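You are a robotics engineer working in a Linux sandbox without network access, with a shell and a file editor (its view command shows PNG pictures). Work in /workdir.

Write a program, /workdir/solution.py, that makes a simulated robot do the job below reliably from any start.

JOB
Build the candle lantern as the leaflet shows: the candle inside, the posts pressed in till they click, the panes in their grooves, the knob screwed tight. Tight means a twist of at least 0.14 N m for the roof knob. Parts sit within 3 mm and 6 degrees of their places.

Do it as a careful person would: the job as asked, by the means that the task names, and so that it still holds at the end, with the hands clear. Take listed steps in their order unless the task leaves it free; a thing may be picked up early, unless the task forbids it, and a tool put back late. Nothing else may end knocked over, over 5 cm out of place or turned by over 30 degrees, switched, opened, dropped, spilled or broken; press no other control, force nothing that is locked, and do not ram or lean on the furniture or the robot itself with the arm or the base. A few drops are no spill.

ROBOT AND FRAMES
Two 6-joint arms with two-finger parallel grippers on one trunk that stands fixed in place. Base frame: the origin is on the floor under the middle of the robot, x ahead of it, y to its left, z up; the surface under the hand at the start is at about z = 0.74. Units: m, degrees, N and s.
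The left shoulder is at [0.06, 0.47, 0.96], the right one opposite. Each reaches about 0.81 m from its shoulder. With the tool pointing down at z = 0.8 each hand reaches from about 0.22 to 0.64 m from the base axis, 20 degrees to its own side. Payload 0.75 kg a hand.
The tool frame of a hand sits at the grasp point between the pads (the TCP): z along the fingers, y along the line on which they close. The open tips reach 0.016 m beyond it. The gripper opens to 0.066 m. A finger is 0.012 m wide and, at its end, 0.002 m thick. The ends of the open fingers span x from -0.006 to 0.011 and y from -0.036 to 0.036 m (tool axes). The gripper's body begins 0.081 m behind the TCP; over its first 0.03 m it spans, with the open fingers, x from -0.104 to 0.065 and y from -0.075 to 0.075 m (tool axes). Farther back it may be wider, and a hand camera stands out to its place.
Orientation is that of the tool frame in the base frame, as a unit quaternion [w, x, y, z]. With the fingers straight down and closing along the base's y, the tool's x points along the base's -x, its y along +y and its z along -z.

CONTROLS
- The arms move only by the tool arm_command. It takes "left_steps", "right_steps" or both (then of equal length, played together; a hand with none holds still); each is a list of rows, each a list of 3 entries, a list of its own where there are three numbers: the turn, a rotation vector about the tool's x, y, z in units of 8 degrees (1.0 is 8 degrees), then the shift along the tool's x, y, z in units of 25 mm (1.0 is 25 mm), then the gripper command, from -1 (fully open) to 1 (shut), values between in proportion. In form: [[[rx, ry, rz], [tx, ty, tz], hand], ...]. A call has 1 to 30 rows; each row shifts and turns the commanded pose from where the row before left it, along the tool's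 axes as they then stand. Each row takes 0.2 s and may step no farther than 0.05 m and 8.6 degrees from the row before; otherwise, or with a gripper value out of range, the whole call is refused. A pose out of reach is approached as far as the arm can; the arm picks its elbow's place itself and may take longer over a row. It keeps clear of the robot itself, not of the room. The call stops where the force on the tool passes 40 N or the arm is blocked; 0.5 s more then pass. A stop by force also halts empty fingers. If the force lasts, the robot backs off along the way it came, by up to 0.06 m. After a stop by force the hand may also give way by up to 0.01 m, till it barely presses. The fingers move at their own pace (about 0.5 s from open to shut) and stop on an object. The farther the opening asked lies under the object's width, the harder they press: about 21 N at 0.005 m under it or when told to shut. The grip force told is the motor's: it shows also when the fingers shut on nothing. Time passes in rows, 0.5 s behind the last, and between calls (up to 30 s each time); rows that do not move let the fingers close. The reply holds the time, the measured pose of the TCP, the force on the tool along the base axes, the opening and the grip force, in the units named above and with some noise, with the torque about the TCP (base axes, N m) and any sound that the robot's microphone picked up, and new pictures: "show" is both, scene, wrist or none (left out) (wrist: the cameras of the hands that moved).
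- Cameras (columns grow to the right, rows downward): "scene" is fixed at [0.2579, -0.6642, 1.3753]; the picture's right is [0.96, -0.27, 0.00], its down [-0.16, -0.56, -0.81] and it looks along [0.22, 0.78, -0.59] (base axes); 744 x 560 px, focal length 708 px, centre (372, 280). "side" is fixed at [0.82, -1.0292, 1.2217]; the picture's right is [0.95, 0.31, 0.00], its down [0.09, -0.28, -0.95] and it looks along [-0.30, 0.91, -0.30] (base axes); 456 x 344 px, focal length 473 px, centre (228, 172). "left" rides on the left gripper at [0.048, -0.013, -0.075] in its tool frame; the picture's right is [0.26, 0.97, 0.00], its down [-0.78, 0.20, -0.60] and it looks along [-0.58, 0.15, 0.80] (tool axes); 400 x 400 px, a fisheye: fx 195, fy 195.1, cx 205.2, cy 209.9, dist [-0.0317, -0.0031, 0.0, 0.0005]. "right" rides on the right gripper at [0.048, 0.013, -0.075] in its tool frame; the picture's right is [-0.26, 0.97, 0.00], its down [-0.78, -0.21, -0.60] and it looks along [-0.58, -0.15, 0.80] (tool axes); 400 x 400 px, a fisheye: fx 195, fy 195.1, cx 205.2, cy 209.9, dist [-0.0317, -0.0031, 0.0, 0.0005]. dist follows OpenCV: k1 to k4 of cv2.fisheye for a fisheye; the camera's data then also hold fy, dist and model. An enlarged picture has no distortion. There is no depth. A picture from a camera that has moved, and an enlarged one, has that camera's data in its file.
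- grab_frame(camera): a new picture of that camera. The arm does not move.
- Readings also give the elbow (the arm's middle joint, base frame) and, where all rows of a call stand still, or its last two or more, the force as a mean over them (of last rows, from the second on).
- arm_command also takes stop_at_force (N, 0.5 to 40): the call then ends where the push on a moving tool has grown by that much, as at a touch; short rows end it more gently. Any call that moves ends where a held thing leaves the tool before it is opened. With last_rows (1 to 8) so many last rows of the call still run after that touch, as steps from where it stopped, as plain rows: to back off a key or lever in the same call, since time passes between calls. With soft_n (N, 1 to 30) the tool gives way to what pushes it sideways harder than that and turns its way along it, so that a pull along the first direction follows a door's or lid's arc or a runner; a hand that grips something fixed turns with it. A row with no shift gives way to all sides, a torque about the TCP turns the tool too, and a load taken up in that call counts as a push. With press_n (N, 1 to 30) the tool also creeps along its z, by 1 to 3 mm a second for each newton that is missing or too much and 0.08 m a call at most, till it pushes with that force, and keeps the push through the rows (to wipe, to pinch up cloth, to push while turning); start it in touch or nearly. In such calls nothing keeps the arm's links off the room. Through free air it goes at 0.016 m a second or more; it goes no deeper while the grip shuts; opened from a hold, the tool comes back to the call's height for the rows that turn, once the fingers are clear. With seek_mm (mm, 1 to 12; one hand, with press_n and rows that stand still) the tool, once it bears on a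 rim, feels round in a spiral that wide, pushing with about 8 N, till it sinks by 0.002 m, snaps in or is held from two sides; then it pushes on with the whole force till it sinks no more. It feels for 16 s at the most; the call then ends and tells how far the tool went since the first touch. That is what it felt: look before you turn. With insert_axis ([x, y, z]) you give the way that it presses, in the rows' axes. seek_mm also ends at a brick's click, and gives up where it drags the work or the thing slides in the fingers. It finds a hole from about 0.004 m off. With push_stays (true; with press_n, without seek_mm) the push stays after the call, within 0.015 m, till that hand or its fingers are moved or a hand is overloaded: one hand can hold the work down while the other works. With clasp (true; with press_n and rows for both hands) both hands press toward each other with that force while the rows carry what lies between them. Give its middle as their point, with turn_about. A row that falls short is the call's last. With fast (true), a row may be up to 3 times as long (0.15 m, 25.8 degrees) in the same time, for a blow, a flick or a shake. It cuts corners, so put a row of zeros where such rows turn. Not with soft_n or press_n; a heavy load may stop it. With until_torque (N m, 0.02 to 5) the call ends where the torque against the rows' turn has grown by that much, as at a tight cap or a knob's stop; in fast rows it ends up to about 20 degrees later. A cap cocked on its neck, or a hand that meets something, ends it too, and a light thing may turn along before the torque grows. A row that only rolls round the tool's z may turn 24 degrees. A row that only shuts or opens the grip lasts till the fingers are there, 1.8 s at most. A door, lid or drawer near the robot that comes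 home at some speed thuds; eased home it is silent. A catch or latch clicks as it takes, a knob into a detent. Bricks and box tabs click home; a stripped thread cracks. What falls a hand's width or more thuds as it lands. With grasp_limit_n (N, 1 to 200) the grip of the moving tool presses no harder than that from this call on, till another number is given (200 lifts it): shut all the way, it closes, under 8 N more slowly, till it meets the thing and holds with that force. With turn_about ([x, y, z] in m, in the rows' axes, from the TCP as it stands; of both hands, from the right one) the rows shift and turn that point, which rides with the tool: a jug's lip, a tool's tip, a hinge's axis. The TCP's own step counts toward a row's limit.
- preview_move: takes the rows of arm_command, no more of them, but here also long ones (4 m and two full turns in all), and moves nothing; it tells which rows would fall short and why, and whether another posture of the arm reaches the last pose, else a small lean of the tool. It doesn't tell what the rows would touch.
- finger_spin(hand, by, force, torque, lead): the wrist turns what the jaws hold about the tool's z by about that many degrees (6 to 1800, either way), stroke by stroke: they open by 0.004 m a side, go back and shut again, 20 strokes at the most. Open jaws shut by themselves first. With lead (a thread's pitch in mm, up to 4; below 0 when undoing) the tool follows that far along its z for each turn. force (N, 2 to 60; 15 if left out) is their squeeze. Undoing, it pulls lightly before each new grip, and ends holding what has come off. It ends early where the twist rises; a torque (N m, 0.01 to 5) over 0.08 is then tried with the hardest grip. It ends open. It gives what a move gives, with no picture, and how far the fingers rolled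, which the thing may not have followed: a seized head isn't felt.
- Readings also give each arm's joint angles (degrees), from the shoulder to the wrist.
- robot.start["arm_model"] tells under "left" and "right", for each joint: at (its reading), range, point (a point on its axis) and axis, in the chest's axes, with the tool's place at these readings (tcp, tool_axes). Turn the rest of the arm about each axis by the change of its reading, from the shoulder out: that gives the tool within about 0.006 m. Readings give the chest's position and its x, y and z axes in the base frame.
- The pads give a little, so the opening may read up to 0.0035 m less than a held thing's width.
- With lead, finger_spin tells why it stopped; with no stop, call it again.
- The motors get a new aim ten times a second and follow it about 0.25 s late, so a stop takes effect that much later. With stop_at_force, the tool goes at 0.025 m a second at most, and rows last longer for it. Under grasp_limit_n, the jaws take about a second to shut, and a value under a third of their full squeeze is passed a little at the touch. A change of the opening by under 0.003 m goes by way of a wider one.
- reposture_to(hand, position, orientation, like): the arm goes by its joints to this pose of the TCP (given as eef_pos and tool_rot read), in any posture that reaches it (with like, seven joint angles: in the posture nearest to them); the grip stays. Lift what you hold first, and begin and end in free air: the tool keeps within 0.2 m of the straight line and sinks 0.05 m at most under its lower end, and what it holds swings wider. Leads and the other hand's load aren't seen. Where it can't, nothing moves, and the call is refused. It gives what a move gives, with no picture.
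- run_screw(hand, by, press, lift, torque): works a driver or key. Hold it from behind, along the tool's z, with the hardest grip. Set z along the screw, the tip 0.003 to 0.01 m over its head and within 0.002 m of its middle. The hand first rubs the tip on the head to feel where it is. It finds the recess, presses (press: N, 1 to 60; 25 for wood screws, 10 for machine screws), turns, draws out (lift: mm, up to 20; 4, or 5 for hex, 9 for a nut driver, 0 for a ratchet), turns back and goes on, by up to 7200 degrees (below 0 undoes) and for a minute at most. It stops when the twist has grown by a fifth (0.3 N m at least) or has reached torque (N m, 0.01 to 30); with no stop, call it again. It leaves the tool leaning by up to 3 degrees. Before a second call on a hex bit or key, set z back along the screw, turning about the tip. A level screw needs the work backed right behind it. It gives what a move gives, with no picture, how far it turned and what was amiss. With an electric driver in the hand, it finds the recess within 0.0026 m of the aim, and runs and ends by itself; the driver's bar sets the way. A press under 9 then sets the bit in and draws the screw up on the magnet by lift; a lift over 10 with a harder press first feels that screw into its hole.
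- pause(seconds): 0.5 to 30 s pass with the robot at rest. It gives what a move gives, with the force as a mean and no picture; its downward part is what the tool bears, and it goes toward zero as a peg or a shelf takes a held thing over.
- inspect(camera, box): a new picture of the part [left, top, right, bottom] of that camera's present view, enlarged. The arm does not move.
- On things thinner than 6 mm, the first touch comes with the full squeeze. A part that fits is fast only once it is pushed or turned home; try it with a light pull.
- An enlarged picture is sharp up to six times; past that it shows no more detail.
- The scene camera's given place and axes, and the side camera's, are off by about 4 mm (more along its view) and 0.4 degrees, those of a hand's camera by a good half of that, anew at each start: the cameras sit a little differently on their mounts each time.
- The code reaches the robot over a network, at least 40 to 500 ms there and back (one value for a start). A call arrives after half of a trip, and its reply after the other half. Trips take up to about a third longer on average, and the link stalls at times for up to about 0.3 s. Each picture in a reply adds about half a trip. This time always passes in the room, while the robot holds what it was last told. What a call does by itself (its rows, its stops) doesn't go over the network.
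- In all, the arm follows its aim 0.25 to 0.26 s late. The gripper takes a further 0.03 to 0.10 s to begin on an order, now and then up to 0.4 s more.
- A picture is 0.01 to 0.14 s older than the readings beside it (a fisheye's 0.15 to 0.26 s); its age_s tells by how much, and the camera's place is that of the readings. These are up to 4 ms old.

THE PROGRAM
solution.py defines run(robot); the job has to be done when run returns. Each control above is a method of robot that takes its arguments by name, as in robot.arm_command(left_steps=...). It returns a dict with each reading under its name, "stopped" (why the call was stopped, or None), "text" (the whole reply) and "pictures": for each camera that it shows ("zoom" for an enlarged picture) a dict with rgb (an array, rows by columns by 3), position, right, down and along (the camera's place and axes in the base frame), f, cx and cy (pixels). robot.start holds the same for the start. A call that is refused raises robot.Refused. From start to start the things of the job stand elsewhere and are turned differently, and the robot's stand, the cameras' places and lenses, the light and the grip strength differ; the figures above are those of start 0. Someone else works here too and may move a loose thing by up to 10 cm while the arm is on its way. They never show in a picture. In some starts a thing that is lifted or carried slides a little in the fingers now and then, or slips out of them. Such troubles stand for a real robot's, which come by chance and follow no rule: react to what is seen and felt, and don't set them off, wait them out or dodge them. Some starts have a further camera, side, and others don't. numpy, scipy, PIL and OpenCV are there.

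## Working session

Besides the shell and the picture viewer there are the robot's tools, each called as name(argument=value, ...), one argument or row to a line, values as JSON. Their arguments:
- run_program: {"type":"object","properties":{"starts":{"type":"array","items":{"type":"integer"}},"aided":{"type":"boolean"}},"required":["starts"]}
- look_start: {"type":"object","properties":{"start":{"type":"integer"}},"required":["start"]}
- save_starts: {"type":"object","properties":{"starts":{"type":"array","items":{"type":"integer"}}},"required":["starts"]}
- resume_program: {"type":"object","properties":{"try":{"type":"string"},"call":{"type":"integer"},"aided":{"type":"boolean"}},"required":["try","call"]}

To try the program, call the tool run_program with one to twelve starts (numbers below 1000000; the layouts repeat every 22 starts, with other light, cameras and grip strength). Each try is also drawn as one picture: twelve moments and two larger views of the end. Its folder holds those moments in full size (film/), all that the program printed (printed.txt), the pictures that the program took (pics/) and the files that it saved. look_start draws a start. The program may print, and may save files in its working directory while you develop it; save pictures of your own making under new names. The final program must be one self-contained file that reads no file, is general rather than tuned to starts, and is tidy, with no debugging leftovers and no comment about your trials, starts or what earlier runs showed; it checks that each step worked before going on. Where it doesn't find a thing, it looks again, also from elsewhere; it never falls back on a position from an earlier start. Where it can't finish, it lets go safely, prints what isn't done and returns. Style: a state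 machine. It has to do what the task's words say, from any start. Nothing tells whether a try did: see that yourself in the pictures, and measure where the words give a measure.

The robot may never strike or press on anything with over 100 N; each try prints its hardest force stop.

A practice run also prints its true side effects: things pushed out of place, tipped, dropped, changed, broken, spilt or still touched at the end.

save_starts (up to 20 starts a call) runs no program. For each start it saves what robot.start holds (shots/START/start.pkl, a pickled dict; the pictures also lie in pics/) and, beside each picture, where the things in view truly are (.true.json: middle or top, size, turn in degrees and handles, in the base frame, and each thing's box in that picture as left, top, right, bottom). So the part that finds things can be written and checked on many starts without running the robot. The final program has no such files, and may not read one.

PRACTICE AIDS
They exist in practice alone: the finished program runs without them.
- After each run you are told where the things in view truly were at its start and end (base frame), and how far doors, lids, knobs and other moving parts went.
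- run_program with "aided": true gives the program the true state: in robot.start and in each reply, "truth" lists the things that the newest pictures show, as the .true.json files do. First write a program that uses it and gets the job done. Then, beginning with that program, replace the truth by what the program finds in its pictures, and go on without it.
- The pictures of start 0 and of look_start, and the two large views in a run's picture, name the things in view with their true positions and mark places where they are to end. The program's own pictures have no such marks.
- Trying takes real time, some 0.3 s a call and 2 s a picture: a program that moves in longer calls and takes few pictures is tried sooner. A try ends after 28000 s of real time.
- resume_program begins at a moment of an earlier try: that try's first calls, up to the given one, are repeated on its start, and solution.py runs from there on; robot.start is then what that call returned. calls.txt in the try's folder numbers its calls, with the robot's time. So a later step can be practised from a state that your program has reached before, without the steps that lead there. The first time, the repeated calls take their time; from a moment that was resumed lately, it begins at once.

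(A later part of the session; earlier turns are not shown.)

```bash
cd /workdir && cat src/90_machine.py
```

```text
# ---------------------------------------------------------------- the job

SEATED = np.r_[2 * MM, 2 * MM, 2 * MM, 3 * DEG, 3 * DEG, 3 * DEG]
ON_STUD = np.r_[0.5 * MM, 0.5 * MM, 5 * MM, 0.5 * DEG, 0.5 * DEG, 0.1 * DEG]
BESIDE = {"socket": ("base",), "candle": ("base", "socket"), "frame": ("post", "pane"), "roof": ("frame", "knob"),
          "knob": ("roof",)}
HAULS = {"socket": {"post rack": post_rack_hauls, "base": base_hauls}, "pane": {"pane rack": pane_rack_hauls}}
RACK_SINKS = {"post rack": TENON * MM, "pane rack": 0.018}
ROLL_RANGE = 160 * DEG
TIGHT = 0.2


class Seat:
    """A place in the lantern, in the base's frame (mm), and the part that sits in it."""

    def __init__(self, kind, x, y, z, quarter=0):
        self.kind, self.local, self.part = kind, upright(x * MM, y * MM, z * MM, quarter * math.pi / 2), None


def lantern_seats():
    top = BASE_TOP + POST_TOP
    return [Seat("socket", 0, 0, BASE_TOP - RECESS_DEPTH), Seat("candle", 0, 0, BASE_TOP - RECESS_DEPTH + SOCKET_FLOOR),
            *(Seat("post", sx * POST_SPAN, sy * POST_SPAN, BASE_TOP) for sx, sy in CORNERS),
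            *(Seat("pane", x * POST_SPAN, y * POST_SPAN, BASE_TOP, x) for x, y in ((0, 1), (1, 0), (0, -1), (-1, 0))),
            Seat("frame", 0, 0, top), Seat("roof", 0, 0, top + FRAME_TOP - SPIGOT),
            Seat("knob", 0, 0, top + FRAME_TOP - SPIGOT + CHIMNEY_TOP)]


class Job:
    """A carry under way. Its goal rides with the holder, if it has one; it fills the seat, if it has one."""

    def __init__(self, carry, holder=None, sink=0.0, seat=None):
        self.carry, self.arm, self.thing = carry, carry.arm, carry.thing
        self.holder, self.sink, self.seat = holder, sink, seat
        self.local = inv(holder.T) @ carry.goal if holder else carry.goal
        self.origin = (self.thing.parent, self.thing.local)
        self.tries = self.setbacks = 0

    def turn_back(self):
        """Makes the place that the part came from its goal."""
        self.holder, self.local = self.origin
        self.sink = RACK_SINKS.get(self.holder.kind, self.sink) if self.holder else 0.0
        self.seat, self.tries = None, 0

    @property
    def goal(self):
        return self.holder.T @ self.local if self.holder else self.local

    @property
    def covers(self):
        """Whether the held part hides its seat from the hand's camera."""
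        return self.seat is not None and self.seat.kind == "roof"

    @property
    def height(self):
        return self.thing.T[2, 3] - self.goal[2, 3]

    def tool(self, height):
        """The tool's pose that holds the part so high over its goal. From the third try on it feels round it."""
        aside = 0.0 if self.tries < 2 else 2.2 * MM if self.thing.kind in ("frame", "roof") else 1.2 * MM
        way = self.tries * 137 * DEG
        return shifted(self.goal, (aside * math.cos(way), aside * math.sin(way), height)) @ inv(self.thing.local)


class Builder(Worker):
    """The state machine. Each state is a method that returns the name of the next."""

    def __init__(self, robot):
        super().__init__(robot)
        self.seats = lantern_seats()
        self.job = self.haul = None
        self.record = self.attempts = 0

    def work(self, state="survey"):
        while state:
            dev_state(self, state)  #D
            try:
                state = getattr(self, state)()
            except Trouble as trouble:
                print(f"{state}: {trouble}")
                self.troubles += 1
                state = ("report" if state == "clear" else "clear" if state == "give_up"
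                         else "recover" if self.troubles < 7 else "give_up")

    @property
    def base(self):
        return self.world.one("base")

    def open_seats(self):
        """The empty seats of the step that is due, the farthest from the left shoulder first."""
        empty = [seat for seat in self.seats if seat.part is None]
        return sorted((seat for seat in empty if seat.kind == empty[0].kind),
                      key=lambda seat: -apart(self.base.T @ seat.local, self.arms[0].shoulder))

    def spare_parts(self, kind):
        """The parts of a kind that are not yet built in, the nearest to the left shoulder first."""
        used = [seat.part for seat in self.seats]
        return sorted((thing for thing in self.world.all(kind) if thing not in used),
                      key=lambda thing: apart(thing.T, self.arms[0].shoulder))

    # -- looking

    def survey(self):
        """Looks over the table with all the cameras, from many places."""
        world = self.world
        fixed = [self.scene_view(), self.overview()]
        self.review(fixed, fixed)
        views = self.map_table(fixed, [view for arm in reversed(self.arms) for view in self.survey_views(arm)])
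        for arm in self.arms: print(arm.name, (arm.flaws / np.r_[[DEG] * 6, [MM] * 3, [DEG] * 3, [MM] * 3, [DEG] * 3]).round(1))  #D
        world.edge = near_edge(views, world)
        for thing in world.roots():
            thing.home = thing.T
        return "recover" if world.lost() else "decide"

    def recover(self):
        """Draws the hands back, looks where everything is now, and goes on from there."""
        job = self.job
        for arm in self.arms:
            self.back_off(arm)
        if self.world.edge is None:
            return "survey"
        if job and not job.arm.held and not (job.seat and job.seat.part):
            job.thing.lose(job.origin, (job.holder, job.local))
            job.thing.failures.append((job.arm, job.carry.pitch))
        goal = job and job.goal
        self.audit()
        if not (job and job.arm.held):
            return "decide"
        job.setbacks += 1
        if job.tries >= 8 or job.setbacks == 3 or apart(goal, job.goal) > 0.02:
            job.turn_back()
        return "carry"

    def audit(self):
        """Looks round the table and at the roof or the part just set in, and empties its seat if it is not in it."""
        views = self.look_round()
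        self.review(views[::2], views)
        for seat in self.seats:
            part = seat.part
            if part and not self.base.lost and seat.kind != "post" and (seat.kind == "roof" or self.job and self.job.seat is seat):
                fit = seek(views, self.world, part, part.T)
                if fit.count > 40 and not sits(fit, part.T):
                    print(f"audit: the {part.kind} is out of its seat")
                    seat.part = None
                    part.lose((part.parent, part.local))
                    find(views[::2], views, self.world, part)
        if self.base.lost or self.world.lost() and self.troubles < 3:
            raise Trouble("not found: " + ", ".join(thing.kind for thing in self.world.lost()))

    def examine(self):
        """Looks closely at a round part that has fallen. If it does not stand, it is to be set upright."""
        world = self.world
        thing = next(thing for thing in world.roots() if thing.unsure or thing.shape.tilt)
        arm = min(self.arms, key=lambda arm: apart(thing.T, arm.shoulder))
        (x, y, z), size = apply(thing.T, thing.shape.middle), thing.shape.radius + 0.016
        views = []
        for heading in (-35, 35):
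            view, = self.survey_views(arm, [(x, y * arm.side, z + 0.07, heading, 5, 0)])
            views.append(arm.zoom(view, [(x + sx * size, y + sy * size, z) for sx, sy in CORNERS]))
        find_stance(views, world, thing)
        for view in views: overlay(view, [(alone(thing), thing.T)], "stance")  #D
        if not thing.shape.tilt:
            return "decide"
        carry = plan_righting(world, self.arms, thing) or thing.kind == "knob" and plan_handover(world, self.arms, thing, arm)
        if not carry:
            raise Trouble(f"no way found to set the {thing.kind} upright")
        self.job = Job(carry)
        return "fetch"

    # -- choosing

    def decide(self):
        self.job, seats = None, self.open_seats()
        filled = sum(seat.part is not None for seat in self.seats)
        if filled > self.record:
            self.record, self.attempts, self.troubles = filled, 0, 0
        self.attempts += 1
        if self.attempts > 20:
            return "give_up"
        if not seats:
            return "inspect"
        if any(thing.unsure or thing.shape.tilt for thing in self.world.roots()):
            return "examine"
        self.haul = self.due_haul(seats[0].kind)
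        if self.haul and not self.haul.blockers:
            return "drag"
        carry = self.haul and plan_aside(self.world, self.arms, self.haul.blockers[0], self.haul)
        self.job = Job(carry) if carry else self.due_job(seats)
        if self.job is None:
            raise Trouble(f"no way found to go on with the {seats[0].kind}")
        return "sight" if self.job.covers and self.job.thing.parent is None else "fetch"

    def due_haul(self, step):
        for kind, planner in HAULS.get(step, {}).items():
            haul = self.world.one(kind).hauled < 4 and plan_haul(self.world, self.arms, planner(self.world))
            if haul:
                return haul
        return None

    def due_job(self, seats):
        """A carry into one of the seats, or else to a spot on the table from where that will be possible."""
        kind, base = seats[0].kind, self.base
        grip, arms, pitches = GRIPS[kind], self.arms, None
        if kind == "knob":
            point = apply(base.T @ seats[0].local, (0, 0, grip.height + grip.depth + grip.sink + 0.021))
            arms = [arm for arm in arms if arm.slack(pose(point, pointing(arm.heading_to(point)))) > 0]
            pitches = [0.0]
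        beside = [thing for thing in self.world.members(base) if thing.kind in BESIDE.get(kind, ())]
        parts, best = self.spare_parts(kind), None
        for seat in seats:
            for part in parts:
                carry = plan_carry(self.world, arms, part, [base.T @ seat.local], grip.sink, pitches, beside)
                if carry and (best is None or carry.merit > best.carry.merit):
                    best = Job(carry, base, grip.sink, seat)
                if best and best.carry.merit > 0.25:
                    return best
        loose = parts and kind in ASIDE_COSTS and parts[0].parent is None
        if loose and arms and (best is None or kind == "knob" and self.attempts < 4):
            taker = min(arms, key=lambda arm: apart(parts[0].T, arm.shoulder))
            carry = plan_handover(self.world, self.arms, parts[0], taker)
            return Job(carry) if carry else best
        return best

    # -- moving the base and the racks

    def drag(self):
        thing, carry, way = self.haul.thing, self.haul.carry, self.haul.way
        arm = carry.arm
        print("  drag", thing.kind, (way[-1] - way[0]) / (MM, MM, DEG), "merit", round(carry.merit, 2), arm.name, show(carry.grasp))  #D
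        thing.hauled += 1
        self.pinch(carry)
        link = inv(thing.T) @ arm.tool
        length = np.linalg.norm(np.diff(way, axis=0) * (1, 1, 0.12), axis=1).sum()
        shares = np.linspace(0, 1, 2 + int(length / 0.011))[1:]
        places = np.array([np.interp(shares, np.linspace(0, 1, len(way)), column) for column in way.T]).T
        if thing.kind == "base":
            places = np.vstack([places, way[-1] + 0.005 * unit((way[-1] - way[-2]) * (1, 1, 0))])
        try:
            lag = arm.haul([on_table(place) @ link for place in places], carry.grip.push)
        finally:
            thing.put(on_table(place_of(arm.tool @ inv(link))))
        self.withdraw(carry)
        self.track([arm.look()], thing)
        print("  dragged, off", (place_of(thing.T) - way[-1]) / (MM, MM, DEG))  #D
        if lag > 0.015:
            raise Trouble(f"the {thing.kind} did not follow")
        return "decide"

    # -- carrying a part

    def sight(self):
        """The part will hide its seat from the hand's camera, so the empty hand first looks from the same place."""
        job, arm = self.job, self.job.arm
        self.travel(arm, lifted(job.goal @ job.carry.grasp, job.sink + 0.01))
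        self.track([arm.look()], job.holder)
        return "fetch"

    def fetch(self):
        job = self.job
        print("  plan", job.thing.kind, "seat" if job.seat else "table", round(job.carry.merit, 2), job.arm.name, show(job.thing.T @ job.carry.grasp), "->", show(job.goal @ job.carry.grasp))  #D
        if job.thing.kind == "knob" and job.thing.parent:
            self.pinch(job.carry)
            return "screw"
        self.take(job.carry)
        self.rise(job.arm, 0.03, 0.005)
        self.check_hold(job.arm, [job.arm.look()])
        if job.seat and job.thing.kind == "knob":
            job.local = spun(job.local, job.arm.joints(job.tool(0))[5] + ROLL_RANGE - 10 * DEG)
        return "carry"

    def carry(self):
        job = self.job
        self.travel(job.arm, within_reach(job.arm, job.tool(job.sink + 0.033)))
        return "align"

    def look_at_job(self):
        """Measures the held part and its holder in the same pictures. Gives how far that shifted the tool's goal."""
        job, arm, thing = self.job, self.job.arm, self.job.thing
        before, views = job.tool(0), [arm.look()]
        if thing.kind in ("post", "pane"):
            views.append(arm.zoom(views[0], apply(thing.T, thing.shape.corners[thing.shape.corners[:, 2] < 0.02])))
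        self.check_grip(arm)
        if job.holder and not job.covers:
            self.track(views, job.holder)
        fit = self.check_hold(arm, views)
        if job.seat and fit.support < 0.6 and fit.match < 0.45:
            raise Trouble(f"the {thing.kind} cannot be made out in the fingers")
        return apart(before @ thing.local, job.tool(0) @ thing.local)

    def align(self):
        job = self.job
        tip = (0, 0, -TENON * MM if job.thing.kind == "post" else 0)
        self.look_at_job()
        job.arm.settle(job.tool(job.sink + 0.008), 1.5 * MM, 2 * MM, apply(job.thing.local, tip), tries=3)
        for _ in range(3 if job.holder else 0):
            shift = self.look_at_job()
            miss = job.arm.settle(job.tool(job.sink + 0.006), 0.5 * MM, 2 * MM, apply(job.thing.local, tip))
            print("  aligned", round(shift * 1000, 2), (miss * 1000).round(2), "off", fmt(gap(job.goal, job.thing.T)))  #D
            if norm(miss * (1, 1, 0.5)) > 4 * MM:
                raise Trouble(f"the {job.thing.kind} does not come to rest over its place")
            if shift < 1.2 * MM:
                break
        return "insert"

    def lower(self, height, pace=0.003, push=None):
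        """Lowers the held part to that height over its goal. Gives by how much it stayed above that."""
        job = self.job
        job.arm.glide(job.tool(height), pace, free=False, push=None if push is None else -UP * push)
        print("  lower %.1f push %s:" % (height * 1000, push), fmt(gap(job.goal, job.thing.T)), job.arm.force, round(job.arm.opening * 1000, 1))  #D
        return job.height - height

    def insert(self):
        job = self.job
        if job.holder is None:
            self.lower(0.0, push=4)
            return "release"
        ways = {"post": self.press_post, "pane": self.slide_pane, "knob": self.start_knob}
        if ways.get(job.seat and job.seat.kind, self.set_in)():
            return "screw" if job.seat and job.seat.kind == "knob" else "release"
        job.arm.glide(job.tool(job.sink + 0.012), 0.005, free=False)
        job.tries += 1
        print("retry:", job.thing.kind, job.tries)  #D
        if job.tries >= 8:
            raise Trouble(f"the {job.thing.kind} does not go in")
        return "align"

    def set_in(self):
        self.lower(0.0)
        return self.lower(0.0, push=min(8, self.job.carry.grip.push)) < min(3.5 * MM, 0.6 * self.job.sink)

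    def press_post(self):
        arm, snaps = self.job.arm, self.job.arm.snaps
        if self.lower(0.003) > 0.006 and self.lower(0.003, push=6) > 0.006:
            return False
        for push in (self.job.carry.grip.push, 20, 26):
            self.lower(0.0, push=push)
            if arm.snaps > snaps:
                return True
        return False

    def slide_pane(self):
        job = self.job
        if self.lower(job.sink - 0.011) > 0.005 and self.lower(job.sink - 0.011, push=3) > 0.005:
            return False
        self.look_at_job()
        off = gap(job.goal, job.thing.T)
        print("  entered", fmt(off))  #D
        if abs(off[1]) + 0.04 * abs(off[5]) > 0.005 or job.height > job.sink - 0.004:
            return False
        if self.lower(job.sink / 2, 0.006) > 0.008 or self.lower(0.002, 0.006) > 0.008:
            return False
        self.lower(0.0)
        return self.lower(0.0, push=job.carry.grip.push) < 0.008

    def start_knob(self):
        return self.lower(0.006, push=self.job.carry.grip.push) < 3.5 * MM

    def release(self):
        job, thing = self.job, self.job.thing
        self.check_grip(job.arm)
        thing.put(job.goal, job.holder)
        job.arm.held = None
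        if job.seat:
            job.seat.part = thing
        self.withdraw(job.carry)
        if thing.shape.tilt:
            thing.put(on_table((*apply(thing.T, thing.shape.middle)[:2], 0.0)))
            return "decide"
        view = job.arm.look()
        if job.holder is None:
            self.track([view], thing)
            return "decide"
        if not job.covers:
            self.track([view], job.holder, without=thing)
        fit = refine([view], alone(thing), thing.T, SEATED, self.world.solids([thing]))
        print("  seated", round(fit.support, 2), fit.count, fmt(gap(thing.T, fit.T)), "match", round(fit.match, 2))  #D
        if not sits(fit, thing.T):
            raise Trouble(f"the {thing.kind} does not sit right")
        return "decide"

    # -- the knob

    def rest_knob(self, height):
        """From here on the knob rides on the roof's stud, that high over its seat."""
        job, knob = self.job, self.job.thing
        knob.put(lifted(job.goal, height), self.world.one("roof"))
        job.arm.held, job.origin = None, (knob.parent, knob.local)

    def bear_on_knob(self):
        """Grips the knob hard and presses it down, so that the roof stays in the frame while it is turned."""
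        arm = self.job.arm
        arm.grip(0.0, grasp_limit_n=200)
        if not self.job.carry.grip.holds(arm.opening):
            raise Trouble("the fingers missed the knob")
        arm.glide(lifted(arm.tool, -1.5 * MM), free=False, push=-4 * UP)

    def regrip_knob(self):
        """Opens the fingers, turns the wrist back, looks how far down the knob is and centres the hand on it."""
        job, arm, knob = self.job, self.job.arm, self.job.thing
        arm.relax()
        arm.grip(job.carry.grip.opening)
        arm.roll(-ROLL_RANGE - arm.q[5], 23 * DEG, rests=1)
        view = arm.look()
        self.track([view], job.holder, without=knob)
        fit = refine([view], alone(knob), lifted(job.goal, job.height), ON_STUD, self.world.solids([knob]))
        print("  knob", round(fit.support, 2), round(fit.match, 2), fit.count, fmt(gap(job.goal, fit.T)))  #D
        if fit.support < 0.5:
            raise Trouble("the knob is not on its stud")
        self.rest_knob(fit.T[2, 3] - job.goal[2, 3])
        goal = knob.T @ job.carry.grip.tool(0.0, np.eye(4))
        miss = arm.settle(spun(goal, arm.q[5] - arm.joints(goal)[5]), 0.8 * MM, 1.5 * MM, tries=3)
        print("  centred", (miss * 1000).round(1))  #D

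    def screw(self):
        job, arm = self.job, self.job.arm
        self.rest_knob(job.height)
        for _ in range(14):
            self.bear_on_knob()
            pace = 5 if job.height < 2.6 * MM else 20
            snug = arm.roll(ROLL_RANGE - arm.q[5], pace * DEG, until_torque=0.1)
            print("  stroke", snug, "q5 %.0f" % (arm.q[5] / DEG), round(arm.twist, 2), arm.force, round(arm.opening * 1000, 1))  #D
            self.regrip_knob()
            if snug and job.height < 2.5 * MM:
                return "tighten"
        raise Trouble("the knob does not run down")

    def tighten(self):
        """Turns on in small steps till the twist, less that of the idle wrist, shows the knob to be tight."""
        job, arm = self.job, self.job.arm

        def twists(count):
            for _ in range(count):
                arm.roll(1.5 * DEG, 2 * DEG, rests=3)
                yield arm.twist

        idle = np.mean(list(twists(5))[1:])
        self.bear_on_knob()
        felt = [0.0]
        for twist in twists(60):
            felt.append(twist - idle)
            if np.mean(felt[-2:]) > TIGHT or (len(felt) > 8 and min(felt[-7:]) > 0.16):
                job.seat.part = job.thing
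                break
        print("  tighten idle", round(idle, 3), np.round(felt, 2).tolist())  #D
        self.withdraw(job.carry)
        if job.seat.part is None:
            raise Trouble("the knob does not come tight")
        return "decide"

    # -- the end

    def inspect(self):
        self.audit()
        return "decide" if self.open_seats() else "clear"

    def give_up(self):
        """Takes a part that a hand still holds back to where it came from."""
        job = self.job
        if job and job.arm.held:
            job.turn_back()
            self.travel(job.arm, within_reach(job.arm, job.tool(job.sink + 0.02)))
            job.arm.settle(job.tool(job.sink + 0.006), 0.5 * MM, 2 * MM)
            self.lower(0.0, push=4)
            job.thing.put(job.goal, job.holder)
            self.withdraw(job.carry)
        return "clear"

    def clear(self):
        for arm in self.arms:
            if arm.asked < arm.opening:
                arm.grip(arm.opening + 0.012)
            self.back_off(arm)
            self.park(arm)
        return "report"

    def report(self):
        missing = [seat.kind for seat in self.seats if seat.part is None]
        print("not done: " + ", ".join(missing) if missing else "The lantern is built.")
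        return None


def run(robot):
    Builder(robot).work()
```

```bash
cd /workdir && cat dev/harness.py
```

```text
# ================================================================ DEV
import pickle, time, os, traceback
np.set_printoptions(precision=4, suppress=True, linewidth=200)
class Counting:
    def __init__(s, r): s._r = r; s.start = r.start; s.n = 0; s.last = r.start; s.truth = {}; s.note(r.start)
    def note(s, out):
        if out.get("truth"): s.truth = out["truth"]
    def __getattr__(s, k):
        if k.startswith("_"): raise AttributeError(k)
        f = getattr(s._r, k)
        if k == "Refused": return f
        def g(**a):
            out = f(**a); s.n += 1; s.note(out)
            if "t" in out: s.last = out
            txt = out.get("text", "")
            extra = [l for l in txt.split("\n") if l and not l.startswith(("t:", "left_", "right_", "left joints", "right joints", "stops so far", "chest", "truth", "It is shown", "Shown", "Picture")) and k not in ("grab_frame", "inspect")]
            if extra: print("   #%d %s: %s" % (s.n, k, " | ".join(extra)[:400]))
            return out
        return g
NAMES = {'lantern base':'base','candle socket':'socket','red pillar candle':'candle','amber glass pane':'pane','top frame':'frame','lantern roof':'roof','lantern post':'post','roof knob':'knob','post rack':'post rack','pane rack':'pane rack'}
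def things_of(t): return t["things"] if isinstance(t, dict) else t
def say_truth(rob, kind):
    rob.grab_frame(camera="scene")
    for t in things_of(rob.truth):
        if NAMES.get(t["name"]) in kind: print("   TRUE", t["name"], t["centre"], t["yaw"], "tilt", t["tilt"], t["foot_top_z"])
def show(T): return f"[{T[0,3]*1000:.1f} {T[1,3]*1000:.1f} {T[2,3]*1000:.1f}] yaw {yaw_of(T)/DEG:.1f} lean {np.round(T[:2,2]/DEG,1)}"
def fmt(g): return f"{np.round(g[:3]*1000,2)} {np.round(g[3:]/DEG,2)}"
_pic = [0]
def overlay(view, items, tag, others=()):
    sc = 2 if view.width <= 400 else 1.2
    im = cv2.resize(view.rgb[:, :, ::-1], None, fx=sc, fy=sc, interpolation=cv2.INTER_CUBIC)
    for k, (g, T) in enumerate(items):
        for p in Outline(view, g, T, others).pixels:
            cv2.circle(im, tuple(np.rint(((p+.5)*sc-.5)*16).astype(int)), 14, [(255,255,0),(0,255,0),(255,0,255)][k%3], -1, cv2.LINE_AA, 4)
    _pic[0] += 1; cv2.putText(im, f"{_pic[0]} {tag}", (5, 22), 0, .7, (255, 255, 255), 2); cv2.imwrite(f"v{_pic[0]:03d}.jpg", im)
def snap(w, point, tag, r=0.05):
    v = w.scene.look(); z = w.scene.zoom(v, np.array(point) + np.array([[r,r,r],[-r,-r,-r],[r,-r,0],[-r,r,0]]))
    overlay(z, [], tag)
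def all_shapes(): return {**SHAPES, **{(k, i): s for k in TOPPLED for i, s in enumerate(TOPPLED[k])}}
def dump(w, tag):
    objs = [w] + w.arms + [w.scene]; rob = w.robot
    for o in objs: o.robot = None
    class P(pickle.Pickler):
        def persistent_id(s, o):
            if isinstance(o, Shape): return ("shape", next(k for k, v in all_shapes().items() if v is o))
            if isinstance(o, type) and globals().get(o.__name__) is o and o.__module__ == Shape.__module__: return ("class", o.__name__)
    with open(f"state_{rob.n}.pkl", "wb") as f: P(f).dump(w)
    for o in objs: o.robot = rob
    print(f"== state {rob.n} {tag} t={rob.last.get('t')} cpu={time.process_time():.0f}")
def undump(data, rob):
    import io
    class U(pickle.Unpickler):
        def persistent_load(s, pid): return all_shapes()[pid[1]] if pid[0] == "shape" else globals()[pid[1]]
    w = U(io.BytesIO(data)).load()
    for o in [w] + w.arms + [w.scene]: o.robot = rob
    for t in w.world.kit: t.__dict__.setdefault("unsure", False)
    return w

def dev_others(w, view, thing):
    out = []
    for o in w.world.roots():
        if o is not thing.root:
            g, others = w.world.group(o); f = refine([view], g, o.T, ON_TABLE, others)
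            if f.count: out.append(f"{o.kind} {f.support:.2f}/{f.match:.2f}/{f.count}/{apart(f.T, o.T)*1000:.0f}")
    print("  others", ", ".join(out))
def truth_list(rob): return [(NAMES[t["name"]], t) for t in things_of(rob.truth) if t["name"] in NAMES] if rob.truth else []
def dev_state(w, state):
    rob = w.robot
    if state in ("decide", "recover"): dump(w, state)
    else: print(f"-- {state} #{rob.n} t={rob.last.get('t')}")
    if state in ("decide", "recover", "report") and rob.truth and w.world.things:
        rob.grab_frame(camera="scene"); L = truth_list(rob); bad = []
        for t in w.world.things:
            c = [u for n, u in L if n == t.kind]
            if not c: continue
            mid = apply(t.T, t.shape.middle); u = min(c, key=lambda u: norm(np.array(u["centre"]) - mid))
            dz = u["foot_top_z"][0] + (0.012 if t.kind == "post" else 0) - t.T[2, 3]; d = norm(np.array(u["centre"][:2]) - mid[:2])
            if d > 0.013 or abs(dz) > 0.0014 or u["tilt"] > 3: bad.append(f"{t.kind} d={d*1000:.0f} dz={dz*1000:.0f} tilt={u['tilt']} at {u['centre']}")
        if bad: print("  !!TRUTH", "; ".join(bad))
def dev_snap(w, view): overlay(view, [], "recover #%d" % w.robot.n)
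import builtins, sys
_log = []
def print(*a, **k):
    line = " ".join(map(str, a))
    with open("log.txt", "a") as f: f.write(line + "\n")
    if re.match(r"(\w+: |not |END|Trace)", line): _log.append(line.replace("; the commanded pose is now the measured one", "")[:110])
import re
def run(robot):
    rob = Counting(robot)
    try:
        if STATE: rob.n = CALL; w = undump(STATE, rob); w.work(RESUME(w))
        else: w = Builder(rob); w.work()
    except Exception: print(traceback.format_exc()); _log.append(traceback.format_exc()[-300:])
    else: print("END filled", sum(s.part is not None for s in w.seats), "calls", rob.n, "t", rob.last.get("t"), "cpu %.0f" % time.process_time())
    builtins.print("\n".join(_log[-5:]))
def RESUME(w): return "decide"
```

run_program(
  starts=[86,87,108,109,90,92],
)

```text
start 86: the program ran to its end; ended at 1361 s after 669 calls; force stops 0; side effects: none; picture: runs/043_start86/film.png
truly, at the start (base frame, m): lantern base middle [0.497, 0.022, 0.752], turned 105.0 degrees; candle socket middle [0.346, -0.041, 0.748], turned 33.0 degrees; red pillar candle middle [0.356, 0.037, 0.771], turned 129.0 degrees; amber glass pane middle [0.488, 0.193, 0.796], turned -82.0 degrees; amber glass pane middle [0.531, 0.199, 0.796], turned -82.0 degrees; amber glass pane middle [0.57, 0.205, 0.796], turned -82.0 degrees; amber glass pane middle [0.607, 0.21, 0.796], turned -82.0 degrees; top frame middle [0.409, -0.184, 0.746], turned 35.0 degrees; lantern roof middle [0.587, -0.158, 0.772], turned -48.0 degrees; lantern post middle [0.323, 0.203, 0.809], turned -93.0 degrees; lantern post middle [0.32, 0.143, 0.809], turned -93.0 degrees; lantern post middle [0.383, 0.201, 0.809], turned -93.0 degrees;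 lantern post middle [0.38, 0.141, 0.809], turned -93.0 degrees; roof knob middle [0.614, 0.0, 0.751], turned 70.0 degrees; post rack middle [0.352, 0.172, 0.75], turned -93.0 degrees; pane rack middle [0.549, 0.201, 0.752], turned -82.0 degrees
truly, at the end (base frame, m): lantern base middle [0.337, 0.013, 0.752], turned 86.0 degrees; candle socket middle [0.337, 0.013, 0.768], turned 19.0 degrees; red pillar candle middle [0.337, 0.012, 0.794], turned 65.0 degrees; amber glass pane middle [0.333, -0.031, 0.814], turned -4.0 degrees; amber glass pane middle [0.381, 0.01, 0.814], turned -94.0 degrees; amber glass pane middle [0.292, 0.017, 0.814], turned -94.0 degrees; amber glass pane middle [0.339, 0.058, 0.814], turned -4.0 degrees; top frame middle [0.337, 0.013, 0.872], turned 85.0 degrees; lantern roof middle [0.337, 0.013, 0.903], turned -6.0 degrees; lantern post middle [0.377, -0.034, 0.814], turned 176.0 degrees; lantern post middle [0.29, -0.027, 0.814], turned -94.0 degrees; lantern post middle [0.384, 0.054, 0.814], turned -94.0 degrees; lantern post middle [0.296, 0.06, 0.814], turned 176.0 degrees; roof knob middle [0.337, 0.013, 0.938], turned -95.0 degrees; blue t-shirt middle [0.528, -0.8, 0.742], its own corners (two of the hem, then the upper outer ends) [[0.297, -0.967, 0.742], [0.297, -0.634, 0.742], [0.643, -0.548, 0.743], [0.643, -1.052, 0.743]], the middle of its top edge [0.731, -0.8, 0.742], 100% lying open; post rack middle [0.351, 0.174, 0.75], turned -93.0 degrees
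retry: post 1
retry: post 2
retry: post 3
retry: post 4
END filled 13 calls 669 t 1361.2 cpu 154

start 87: the program ran to its end; ended at 1374 s after 658 calls; force stops 0; side effects: none; picture: runs/043_start87/film.png
truly, at the start (base frame, m): lantern base middle [0.633, -0.087, 0.752], turned 166.0 degrees; candle socket middle [0.424, 0.13, 0.748], turned 162.0 degrees; red pillar candle middle [0.332, 0.039, 0.771], turned 107.0 degrees; amber glass pane middle [0.529, 0.279, 0.796], turned -98.0 degrees; amber glass pane middle [0.571, 0.273, 0.796], turned -98.0 degrees; amber glass pane middle [0.611, 0.267, 0.796], turned -98.0 degrees; amber glass pane middle [0.648, 0.262, 0.796], turned -98.0 degrees; top frame middle [0.455, -0.115, 0.746], turned -9.0 degrees; lantern roof middle [0.58, 0.095, 0.772], turned -111.0 degrees; lantern post middle [0.402, 0.311, 0.809], turned -116.0 degrees; lantern post middle [0.376, 0.257, 0.809], turned -116.0 degrees; lantern post middle [0.456, 0.285, 0.809], turned -116.0 degrees; lantern post middle [0.429, 0.231, 0.809], turned -116.0 degrees; roof knob middle [0.704, 0.235, 0.751], turned -3.0 degrees; post rack middle [0.416, 0.271, 0.75], turned -116.0 degrees; pane rack middle [0.59, 0.27, 0.752], turned -98.0 degrees
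truly, at the end (base frame, m): lantern base middle [0.439, -0.025, 0.752], turned 162.0 degrees; candle socket middle [0.439, -0.024, 0.768], turned -46.0 degrees; red pillar candle middle [0.439, -0.024, 0.794], turned 122.0 degrees; amber glass pane middle [0.453, 0.017, 0.814], turned -18.0 degrees; amber glass pane middle [0.397, -0.011, 0.814], turned -108.0 degrees; amber glass pane middle [0.597, 0.271, 0.796], turned -83.0 degrees; amber glass pane middle [0.636, 0.275, 0.796], turned -83.0 degrees; top frame middle [0.366, -0.187, 0.746], turned -9.0 degrees; lantern roof middle [0.58, 0.095, 0.772], turned -111.0 degrees; lantern post middle [0.467, -0.08, 0.814], turned -17.0 degrees; lantern post middle [0.495, 0.004, 0.814], turned -18.0 degrees; lantern post middle [0.384, -0.053, 0.814], turned -18.0 degrees; lantern post middle [0.411, 0.031, 0.814], turned -108.0 degrees; roof knob middle [0.704, 0.235, 0.751], turned -3.0 degrees; post rack middle [0.412, 0.272, 0.75], turned -116.0 degrees; blue t-shirt middle [0.578, -0.75, 0.742], its own corners (two of the hem, then the upper outer ends) [[0.347, -0.917, 0.742], [0.347, -0.584, 0.742], [0.693, -0.498, 0.743], [0.693, -1.002, 0.743]], the middle of its top edge [0.781, -0.75, 0.742], 100% lying open
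decide: no way found to go on with the pane
decide: no way found to go on with the pane
decide: no way found to go on with the pane
not done: pane, pane, frame, roof, knob
END filled 8 calls 658 t 1373.8 cpu 154

start 108: the program ran to its end; ended at 1423 s after 664 calls; force stops 5, the hardest at 41 N; side effects: none; picture: runs/043_start108/film.png
truly, at the start (base frame, m): lantern base middle [0.497, 0.022, 0.752], turned 105.0 degrees; candle socket middle [0.346, -0.041, 0.748], turned 33.0 degrees; red pillar candle middle [0.356, 0.037, 0.771], turned 129.0 degrees; amber glass pane middle [0.488, 0.193, 0.796], turned -82.0 degrees; amber glass pane middle [0.531, 0.199, 0.796], turned -82.0 degrees; amber glass pane middle [0.57, 0.205, 0.796], turned -82.0 degrees; amber glass pane middle [0.607, 0.21, 0.796], turned -82.0 degrees; top frame middle [0.409, -0.184, 0.746], turned 35.0 degrees; lantern roof middle [0.587, -0.158, 0.772], turned -48.0 degrees; lantern post middle [0.323, 0.203, 0.809], turned -93.0 degrees; lantern post middle [0.32, 0.143, 0.809], turned -93.0 degrees; lantern post middle [0.383, 0.201, 0.809], turned -93.0 degrees; lantern post middle [0.38, 0.141, 0.809], turned -93.0 degrees; roof knob middle [0.614, 0.0, 0.751], turned 70.0 degrees; post rack middle [0.352, 0.172, 0.75], turned -93.0 degrees; pane rack middle [0.549, 0.201, 0.752], turned -82.0 degrees
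truly, at the end (base frame, m): lantern base middle [0.343, 0.013, 0.752], turned 86.0 degrees; candle socket middle [0.344, 0.013, 0.768], turned -24.0 degrees; red pillar candle middle [0.344, 0.013, 0.794], turned 36.0 degrees; amber glass pane middle [0.339, -0.03, 0.814], turned -4.0 degrees; amber glass pane middle [0.387, 0.01, 0.814], turned -94.0 degrees; amber glass pane middle [0.3, 0.016, 0.814], turned -94.0 degrees; amber glass pane middle [0.347, 0.056, 0.814], turned -4.0 degrees; top frame middle [0.343, 0.013, 0.872], turned 85.0 degrees; lantern roof middle [0.563, -0.17, 0.772], turned 175.0 degrees; lantern post middle [0.384, -0.034, 0.814], turned 176.0 degrees; lantern post middle [0.296, -0.027, 0.814], turned -94.0 degrees; lantern post middle [0.39, 0.054, 0.814], turned -94.0 degrees; lantern post middle [0.303, 0.06, 0.814], turned 176.0 degrees; roof knob middle [0.436, -0.121, 0.753], turned 135.0 degrees; blue t-shirt middle [0.528, -0.8, 0.742], its own corners (two of the hem, then the upper outer ends) [[0.297, -0.967, 0.742], [0.297, -0.634, 0.742], [0.643, -0.548, 0.743], [0.643, -1.052, 0.743]], the middle of its top edge [0.731, -0.8, 0.742], 100% lying open; post rack middle [0.348, 0.174, 0.75], turned -92.0 degrees
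carry: the right arm stopped in row 16 (right hand): the force on the tool passed its limit at 40 N (the readi
carry: the right arm stopped in row 16 (right hand): the force on the tool passed its limit at 40 N (the readi
give_up: the right arm stopped in row 3 (right hand): the force on the tool passed its limit at 40 N (the read
not done: roof, knob
END filled 11 calls 664 t 1422.7 cpu 184

start 109: the program ran to its end; ended at 1193 s after 564 calls; force stops 1, the hardest at 40 N; side effects: none; picture: runs/043_start109/film.png
truly, at the start (base frame, m): lantern base middle [0.633, -0.087, 0.752], turned 166.0 degrees; candle socket middle [0.424, 0.13, 0.748], turned 162.0 degrees; red pillar candle middle [0.332, 0.039, 0.771], turned 107.0 degrees; amber glass pane middle [0.529, 0.279, 0.796], turned -98.0 degrees; amber glass pane middle [0.571, 0.273, 0.796], turned -98.0 degrees; amber glass pane middle [0.611, 0.267, 0.796], turned -98.0 degrees; amber glass pane middle [0.648, 0.262, 0.796], turned -98.0 degrees; top frame middle [0.455, -0.115, 0.746], turned -9.0 degrees; lantern roof middle [0.58, 0.095, 0.772], turned -111.0 degrees; lantern post middle [0.402, 0.311, 0.809], turned -116.0 degrees; lantern post middle [0.376, 0.257, 0.809], turned -116.0 degrees; lantern post middle [0.456, 0.285, 0.809], turned -116.0 degrees; lantern post middle [0.429, 0.231, 0.809], turned -116.0 degrees; roof knob middle [0.704, 0.235, 0.751], turned -3.0 degrees; post rack middle [0.416, 0.271, 0.75], turned -116.0 degrees; pane rack middle [0.59, 0.27, 0.752], turned -98.0 degrees
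truly, at the end (base frame, m): lantern base middle [0.443, -0.037, 0.752], turned 170.0 degrees; candle socket middle [0.444, -0.037, 0.768], turned 55.0 degrees; red pillar candle middle [0.444, -0.038, 0.794], turned 104.0 degrees; amber glass pane middle [0.529, 0.279, 0.796], turned -98.0 degrees; amber glass pane middle [0.571, 0.273, 0.796], turned -98.0 degrees; amber glass pane middle [0.611, 0.267, 0.796], turned -98.0 degrees; amber glass pane middle [0.648, 0.262, 0.796], turned -98.0 degrees; top frame middle [0.366, -0.186, 0.746], turned -8.0 degrees; lantern roof middle [0.58, 0.095, 0.772], turned -111.0 degrees; lantern post middle [0.494, -0.001, 0.814], turned -10.0 degrees; lantern post middle [0.392, -0.072, 0.814], turned 80.0 degrees; lantern post middle [0.408, 0.014, 0.814], turned -100.0 degrees; lantern post middle [0.43, 0.231, 0.809], turned -115.0 degrees; roof knob middle [0.704, 0.235, 0.751], turned -3.0 degrees; post rack middle [0.416, 0.27, 0.75], turned -115.0 degrees; blue t-shirt middle [0.578, -0.75, 0.742], its own corners (two of the hem, then the upper outer ends) [[0.347, -0.917, 0.742], [0.347, -0.584, 0.742], [0.693, -0.498, 0.743], [0.693, -1.002, 0.743]], the middle of its top edge [0.781, -0.75, 0.742], 100% lying open
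decide: no way found to go on with the post
decide: no way found to go on with the post
decide: no way found to go on with the post
not done: post, pane, pane, pane, pane, frame, roof, knob
END filled 5 calls 564 t 1193.0 cpu 163

start 90: the program ran to its end; ended at 1155 s after 556 calls; force stops 0; side effects: none; picture: runs/043_start90/film.png
truly, at the start (base frame, m): lantern base middle [0.442, 0.034, 0.752], turned 68.0 degrees; candle socket middle [0.299, -0.071, 0.748], turned 113.0 degrees; red pillar candle middle [0.295, -0.246, 0.771], turned -87.0 degrees; amber glass pane middle [0.532, 0.209, 0.796], turned -76.0 degrees; amber glass pane middle [0.574, 0.219, 0.796], turned -76.0 degrees; amber glass pane middle [0.613, 0.228, 0.796], turned -76.0 degrees; amber glass pane middle [0.649, 0.237, 0.796], turned -76.0 degrees; top frame middle [0.464, -0.138, 0.746], turned -1.0 degrees; lantern roof middle [0.615, -0.168, 0.772], turned -163.0 degrees; lantern post middle [0.3, 0.224, 0.809], turned -65.0 degrees; lantern post middle [0.325, 0.169, 0.809], turned -65.0 degrees; lantern post middle [0.355, 0.249, 0.809], turned -65.0 degrees; lantern post middle [0.38, 0.195, 0.809], turned -65.0 degrees; roof knob middle [0.645, 0.032, 0.751], turned -47.0 degrees; post rack middle [0.34, 0.209, 0.75], turned -65.0 degrees; pane rack middle [0.592, 0.223, 0.752], turned -76.0 degrees
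truly, at the end (base frame, m): lantern base middle [0.375, 0.065, 0.752], turned 96.0 degrees; candle socket middle [0.376, 0.065, 0.768], turned -154.0 degrees; red pillar candle middle [0.375, 0.066, 0.794], turned -156.0 degrees; amber glass pane middle [0.38, 0.022, 0.814], turned 6.0 degrees; amber glass pane middle [0.419, 0.07, 0.814], turned -84.0 degrees; amber glass pane middle [0.331, 0.06, 0.814], turned -84.0 degrees; amber glass pane middle [0.371, 0.108, 0.814], turned 6.0 degrees; top frame middle [0.375, 0.065, 0.872], turned 96.0 degrees; lantern roof middle [0.374, 0.066, 0.903], turned -84.0 degrees; lantern post middle [0.424, 0.026, 0.814], turned -84.0 degrees; lantern post middle [0.414, 0.113, 0.814], turned -84.0 degrees; lantern post middle [0.336, 0.016, 0.814], turned -84.0 degrees; lantern post middle [0.327, 0.104, 0.814], turned -84.0 degrees; roof knob middle [0.374, 0.066, 0.938], turned 71.0 degrees; post rack middle [0.338, 0.211, 0.75], turned -66.0 degrees; blue t-shirt middle [0.528, -0.8, 0.742], its own corners (two of the hem, then the upper outer ends) [[0.297, -0.967, 0.742], [0.297, -0.634, 0.742], [0.643, -0.548, 0.743], [0.643, -1.052, 0.743]], the middle of its top edge [0.731, -0.8, 0.742], 100% lying open
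END filled 13 calls 556 t 1154.8 cpu 139

start 92: the program ran to its end; ended at 1133 s after 534 calls; force stops 0; side effects: none; picture: runs/043_start92/film.png
truly, at the start (base frame, m): lantern base middle [0.364, 0.06, 0.752], turned -180.0 degrees; candle socket middle [0.506, -0.01, 0.748], turned -16.0 degrees; red pillar candle middle [0.335, -0.086, 0.771], turned 21.0 degrees; amber glass pane middle [0.477, 0.213, 0.796], turned -94.0 degrees; amber glass pane middle [0.52, 0.21, 0.796], turned -94.0 degrees; amber glass pane middle [0.559, 0.207, 0.796], turned -94.0 degrees; amber glass pane middle [0.596, 0.205, 0.796], turned -94.0 degrees; top frame middle [0.443, -0.13, 0.746], turned 4.0 degrees; lantern roof middle [0.591, -0.169, 0.772], turned -87.0 degrees; lantern post middle [0.345, 0.225, 0.809], turned -90.0 degrees; lantern post middle [0.345, 0.165, 0.809], turned -90.0 degrees; lantern post middle [0.405, 0.225, 0.809], turned -90.0 degrees; lantern post middle [0.405, 0.165, 0.809], turned -90.0 degrees; roof knob middle [0.619, 0.105, 0.751], turned -24.0 degrees; post rack middle [0.375, 0.195, 0.75], turned -90.0 degrees; pane rack middle [0.538, 0.209, 0.752], turned -94.0 degrees
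truly, at the end (base frame, m): lantern base middle [0.364, 0.06, 0.752], turned -180.0 degrees; candle socket middle [0.364, 0.061, 0.768], turned 30.0 degrees; red pillar candle middle [0.364, 0.062, 0.794], turned -13.0 degrees; amber glass pane middle [0.364, 0.017, 0.814], turned 0.0 degrees; amber glass pane middle [0.407, 0.061, 0.814], turned -90.0 degrees; amber glass pane middle [0.32, 0.06, 0.814], turned -90.0 degrees; amber glass pane middle [0.364, 0.104, 0.814], turned 0.0 degrees; top frame middle [0.364, 0.06, 0.872], turned 90.0 degrees; lantern roof middle [0.364, 0.061, 0.903], turned -91.0 degrees; lantern post middle [0.408, 0.017, 0.814], turned -180.0 degrees; lantern post middle [0.32, 0.016, 0.814], turned -89.0 degrees; lantern post middle [0.408, 0.105, 0.814], turned -180.0 degrees; lantern post middle [0.32, 0.104, 0.814], turned -179.0 degrees; roof knob middle [0.364, 0.061, 0.938], turned 98.0 degrees; blue t-shirt middle [0.528, -0.8, 0.742], its own corners (two of the hem, then the upper outer ends) [[0.297, -0.967, 0.742], [0.297, -0.634, 0.742], [0.643, -0.548, 0.743], [0.643, -1.052, 0.743]], the middle of its top edge [0.731, -0.8, 0.742], 100% lying open; post rack middle [0.373, 0.197, 0.75], turned -90.0 degrees
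fetch: the roof is not where it was
END filled 13 calls 534 t 1132.8 cpu 150
```

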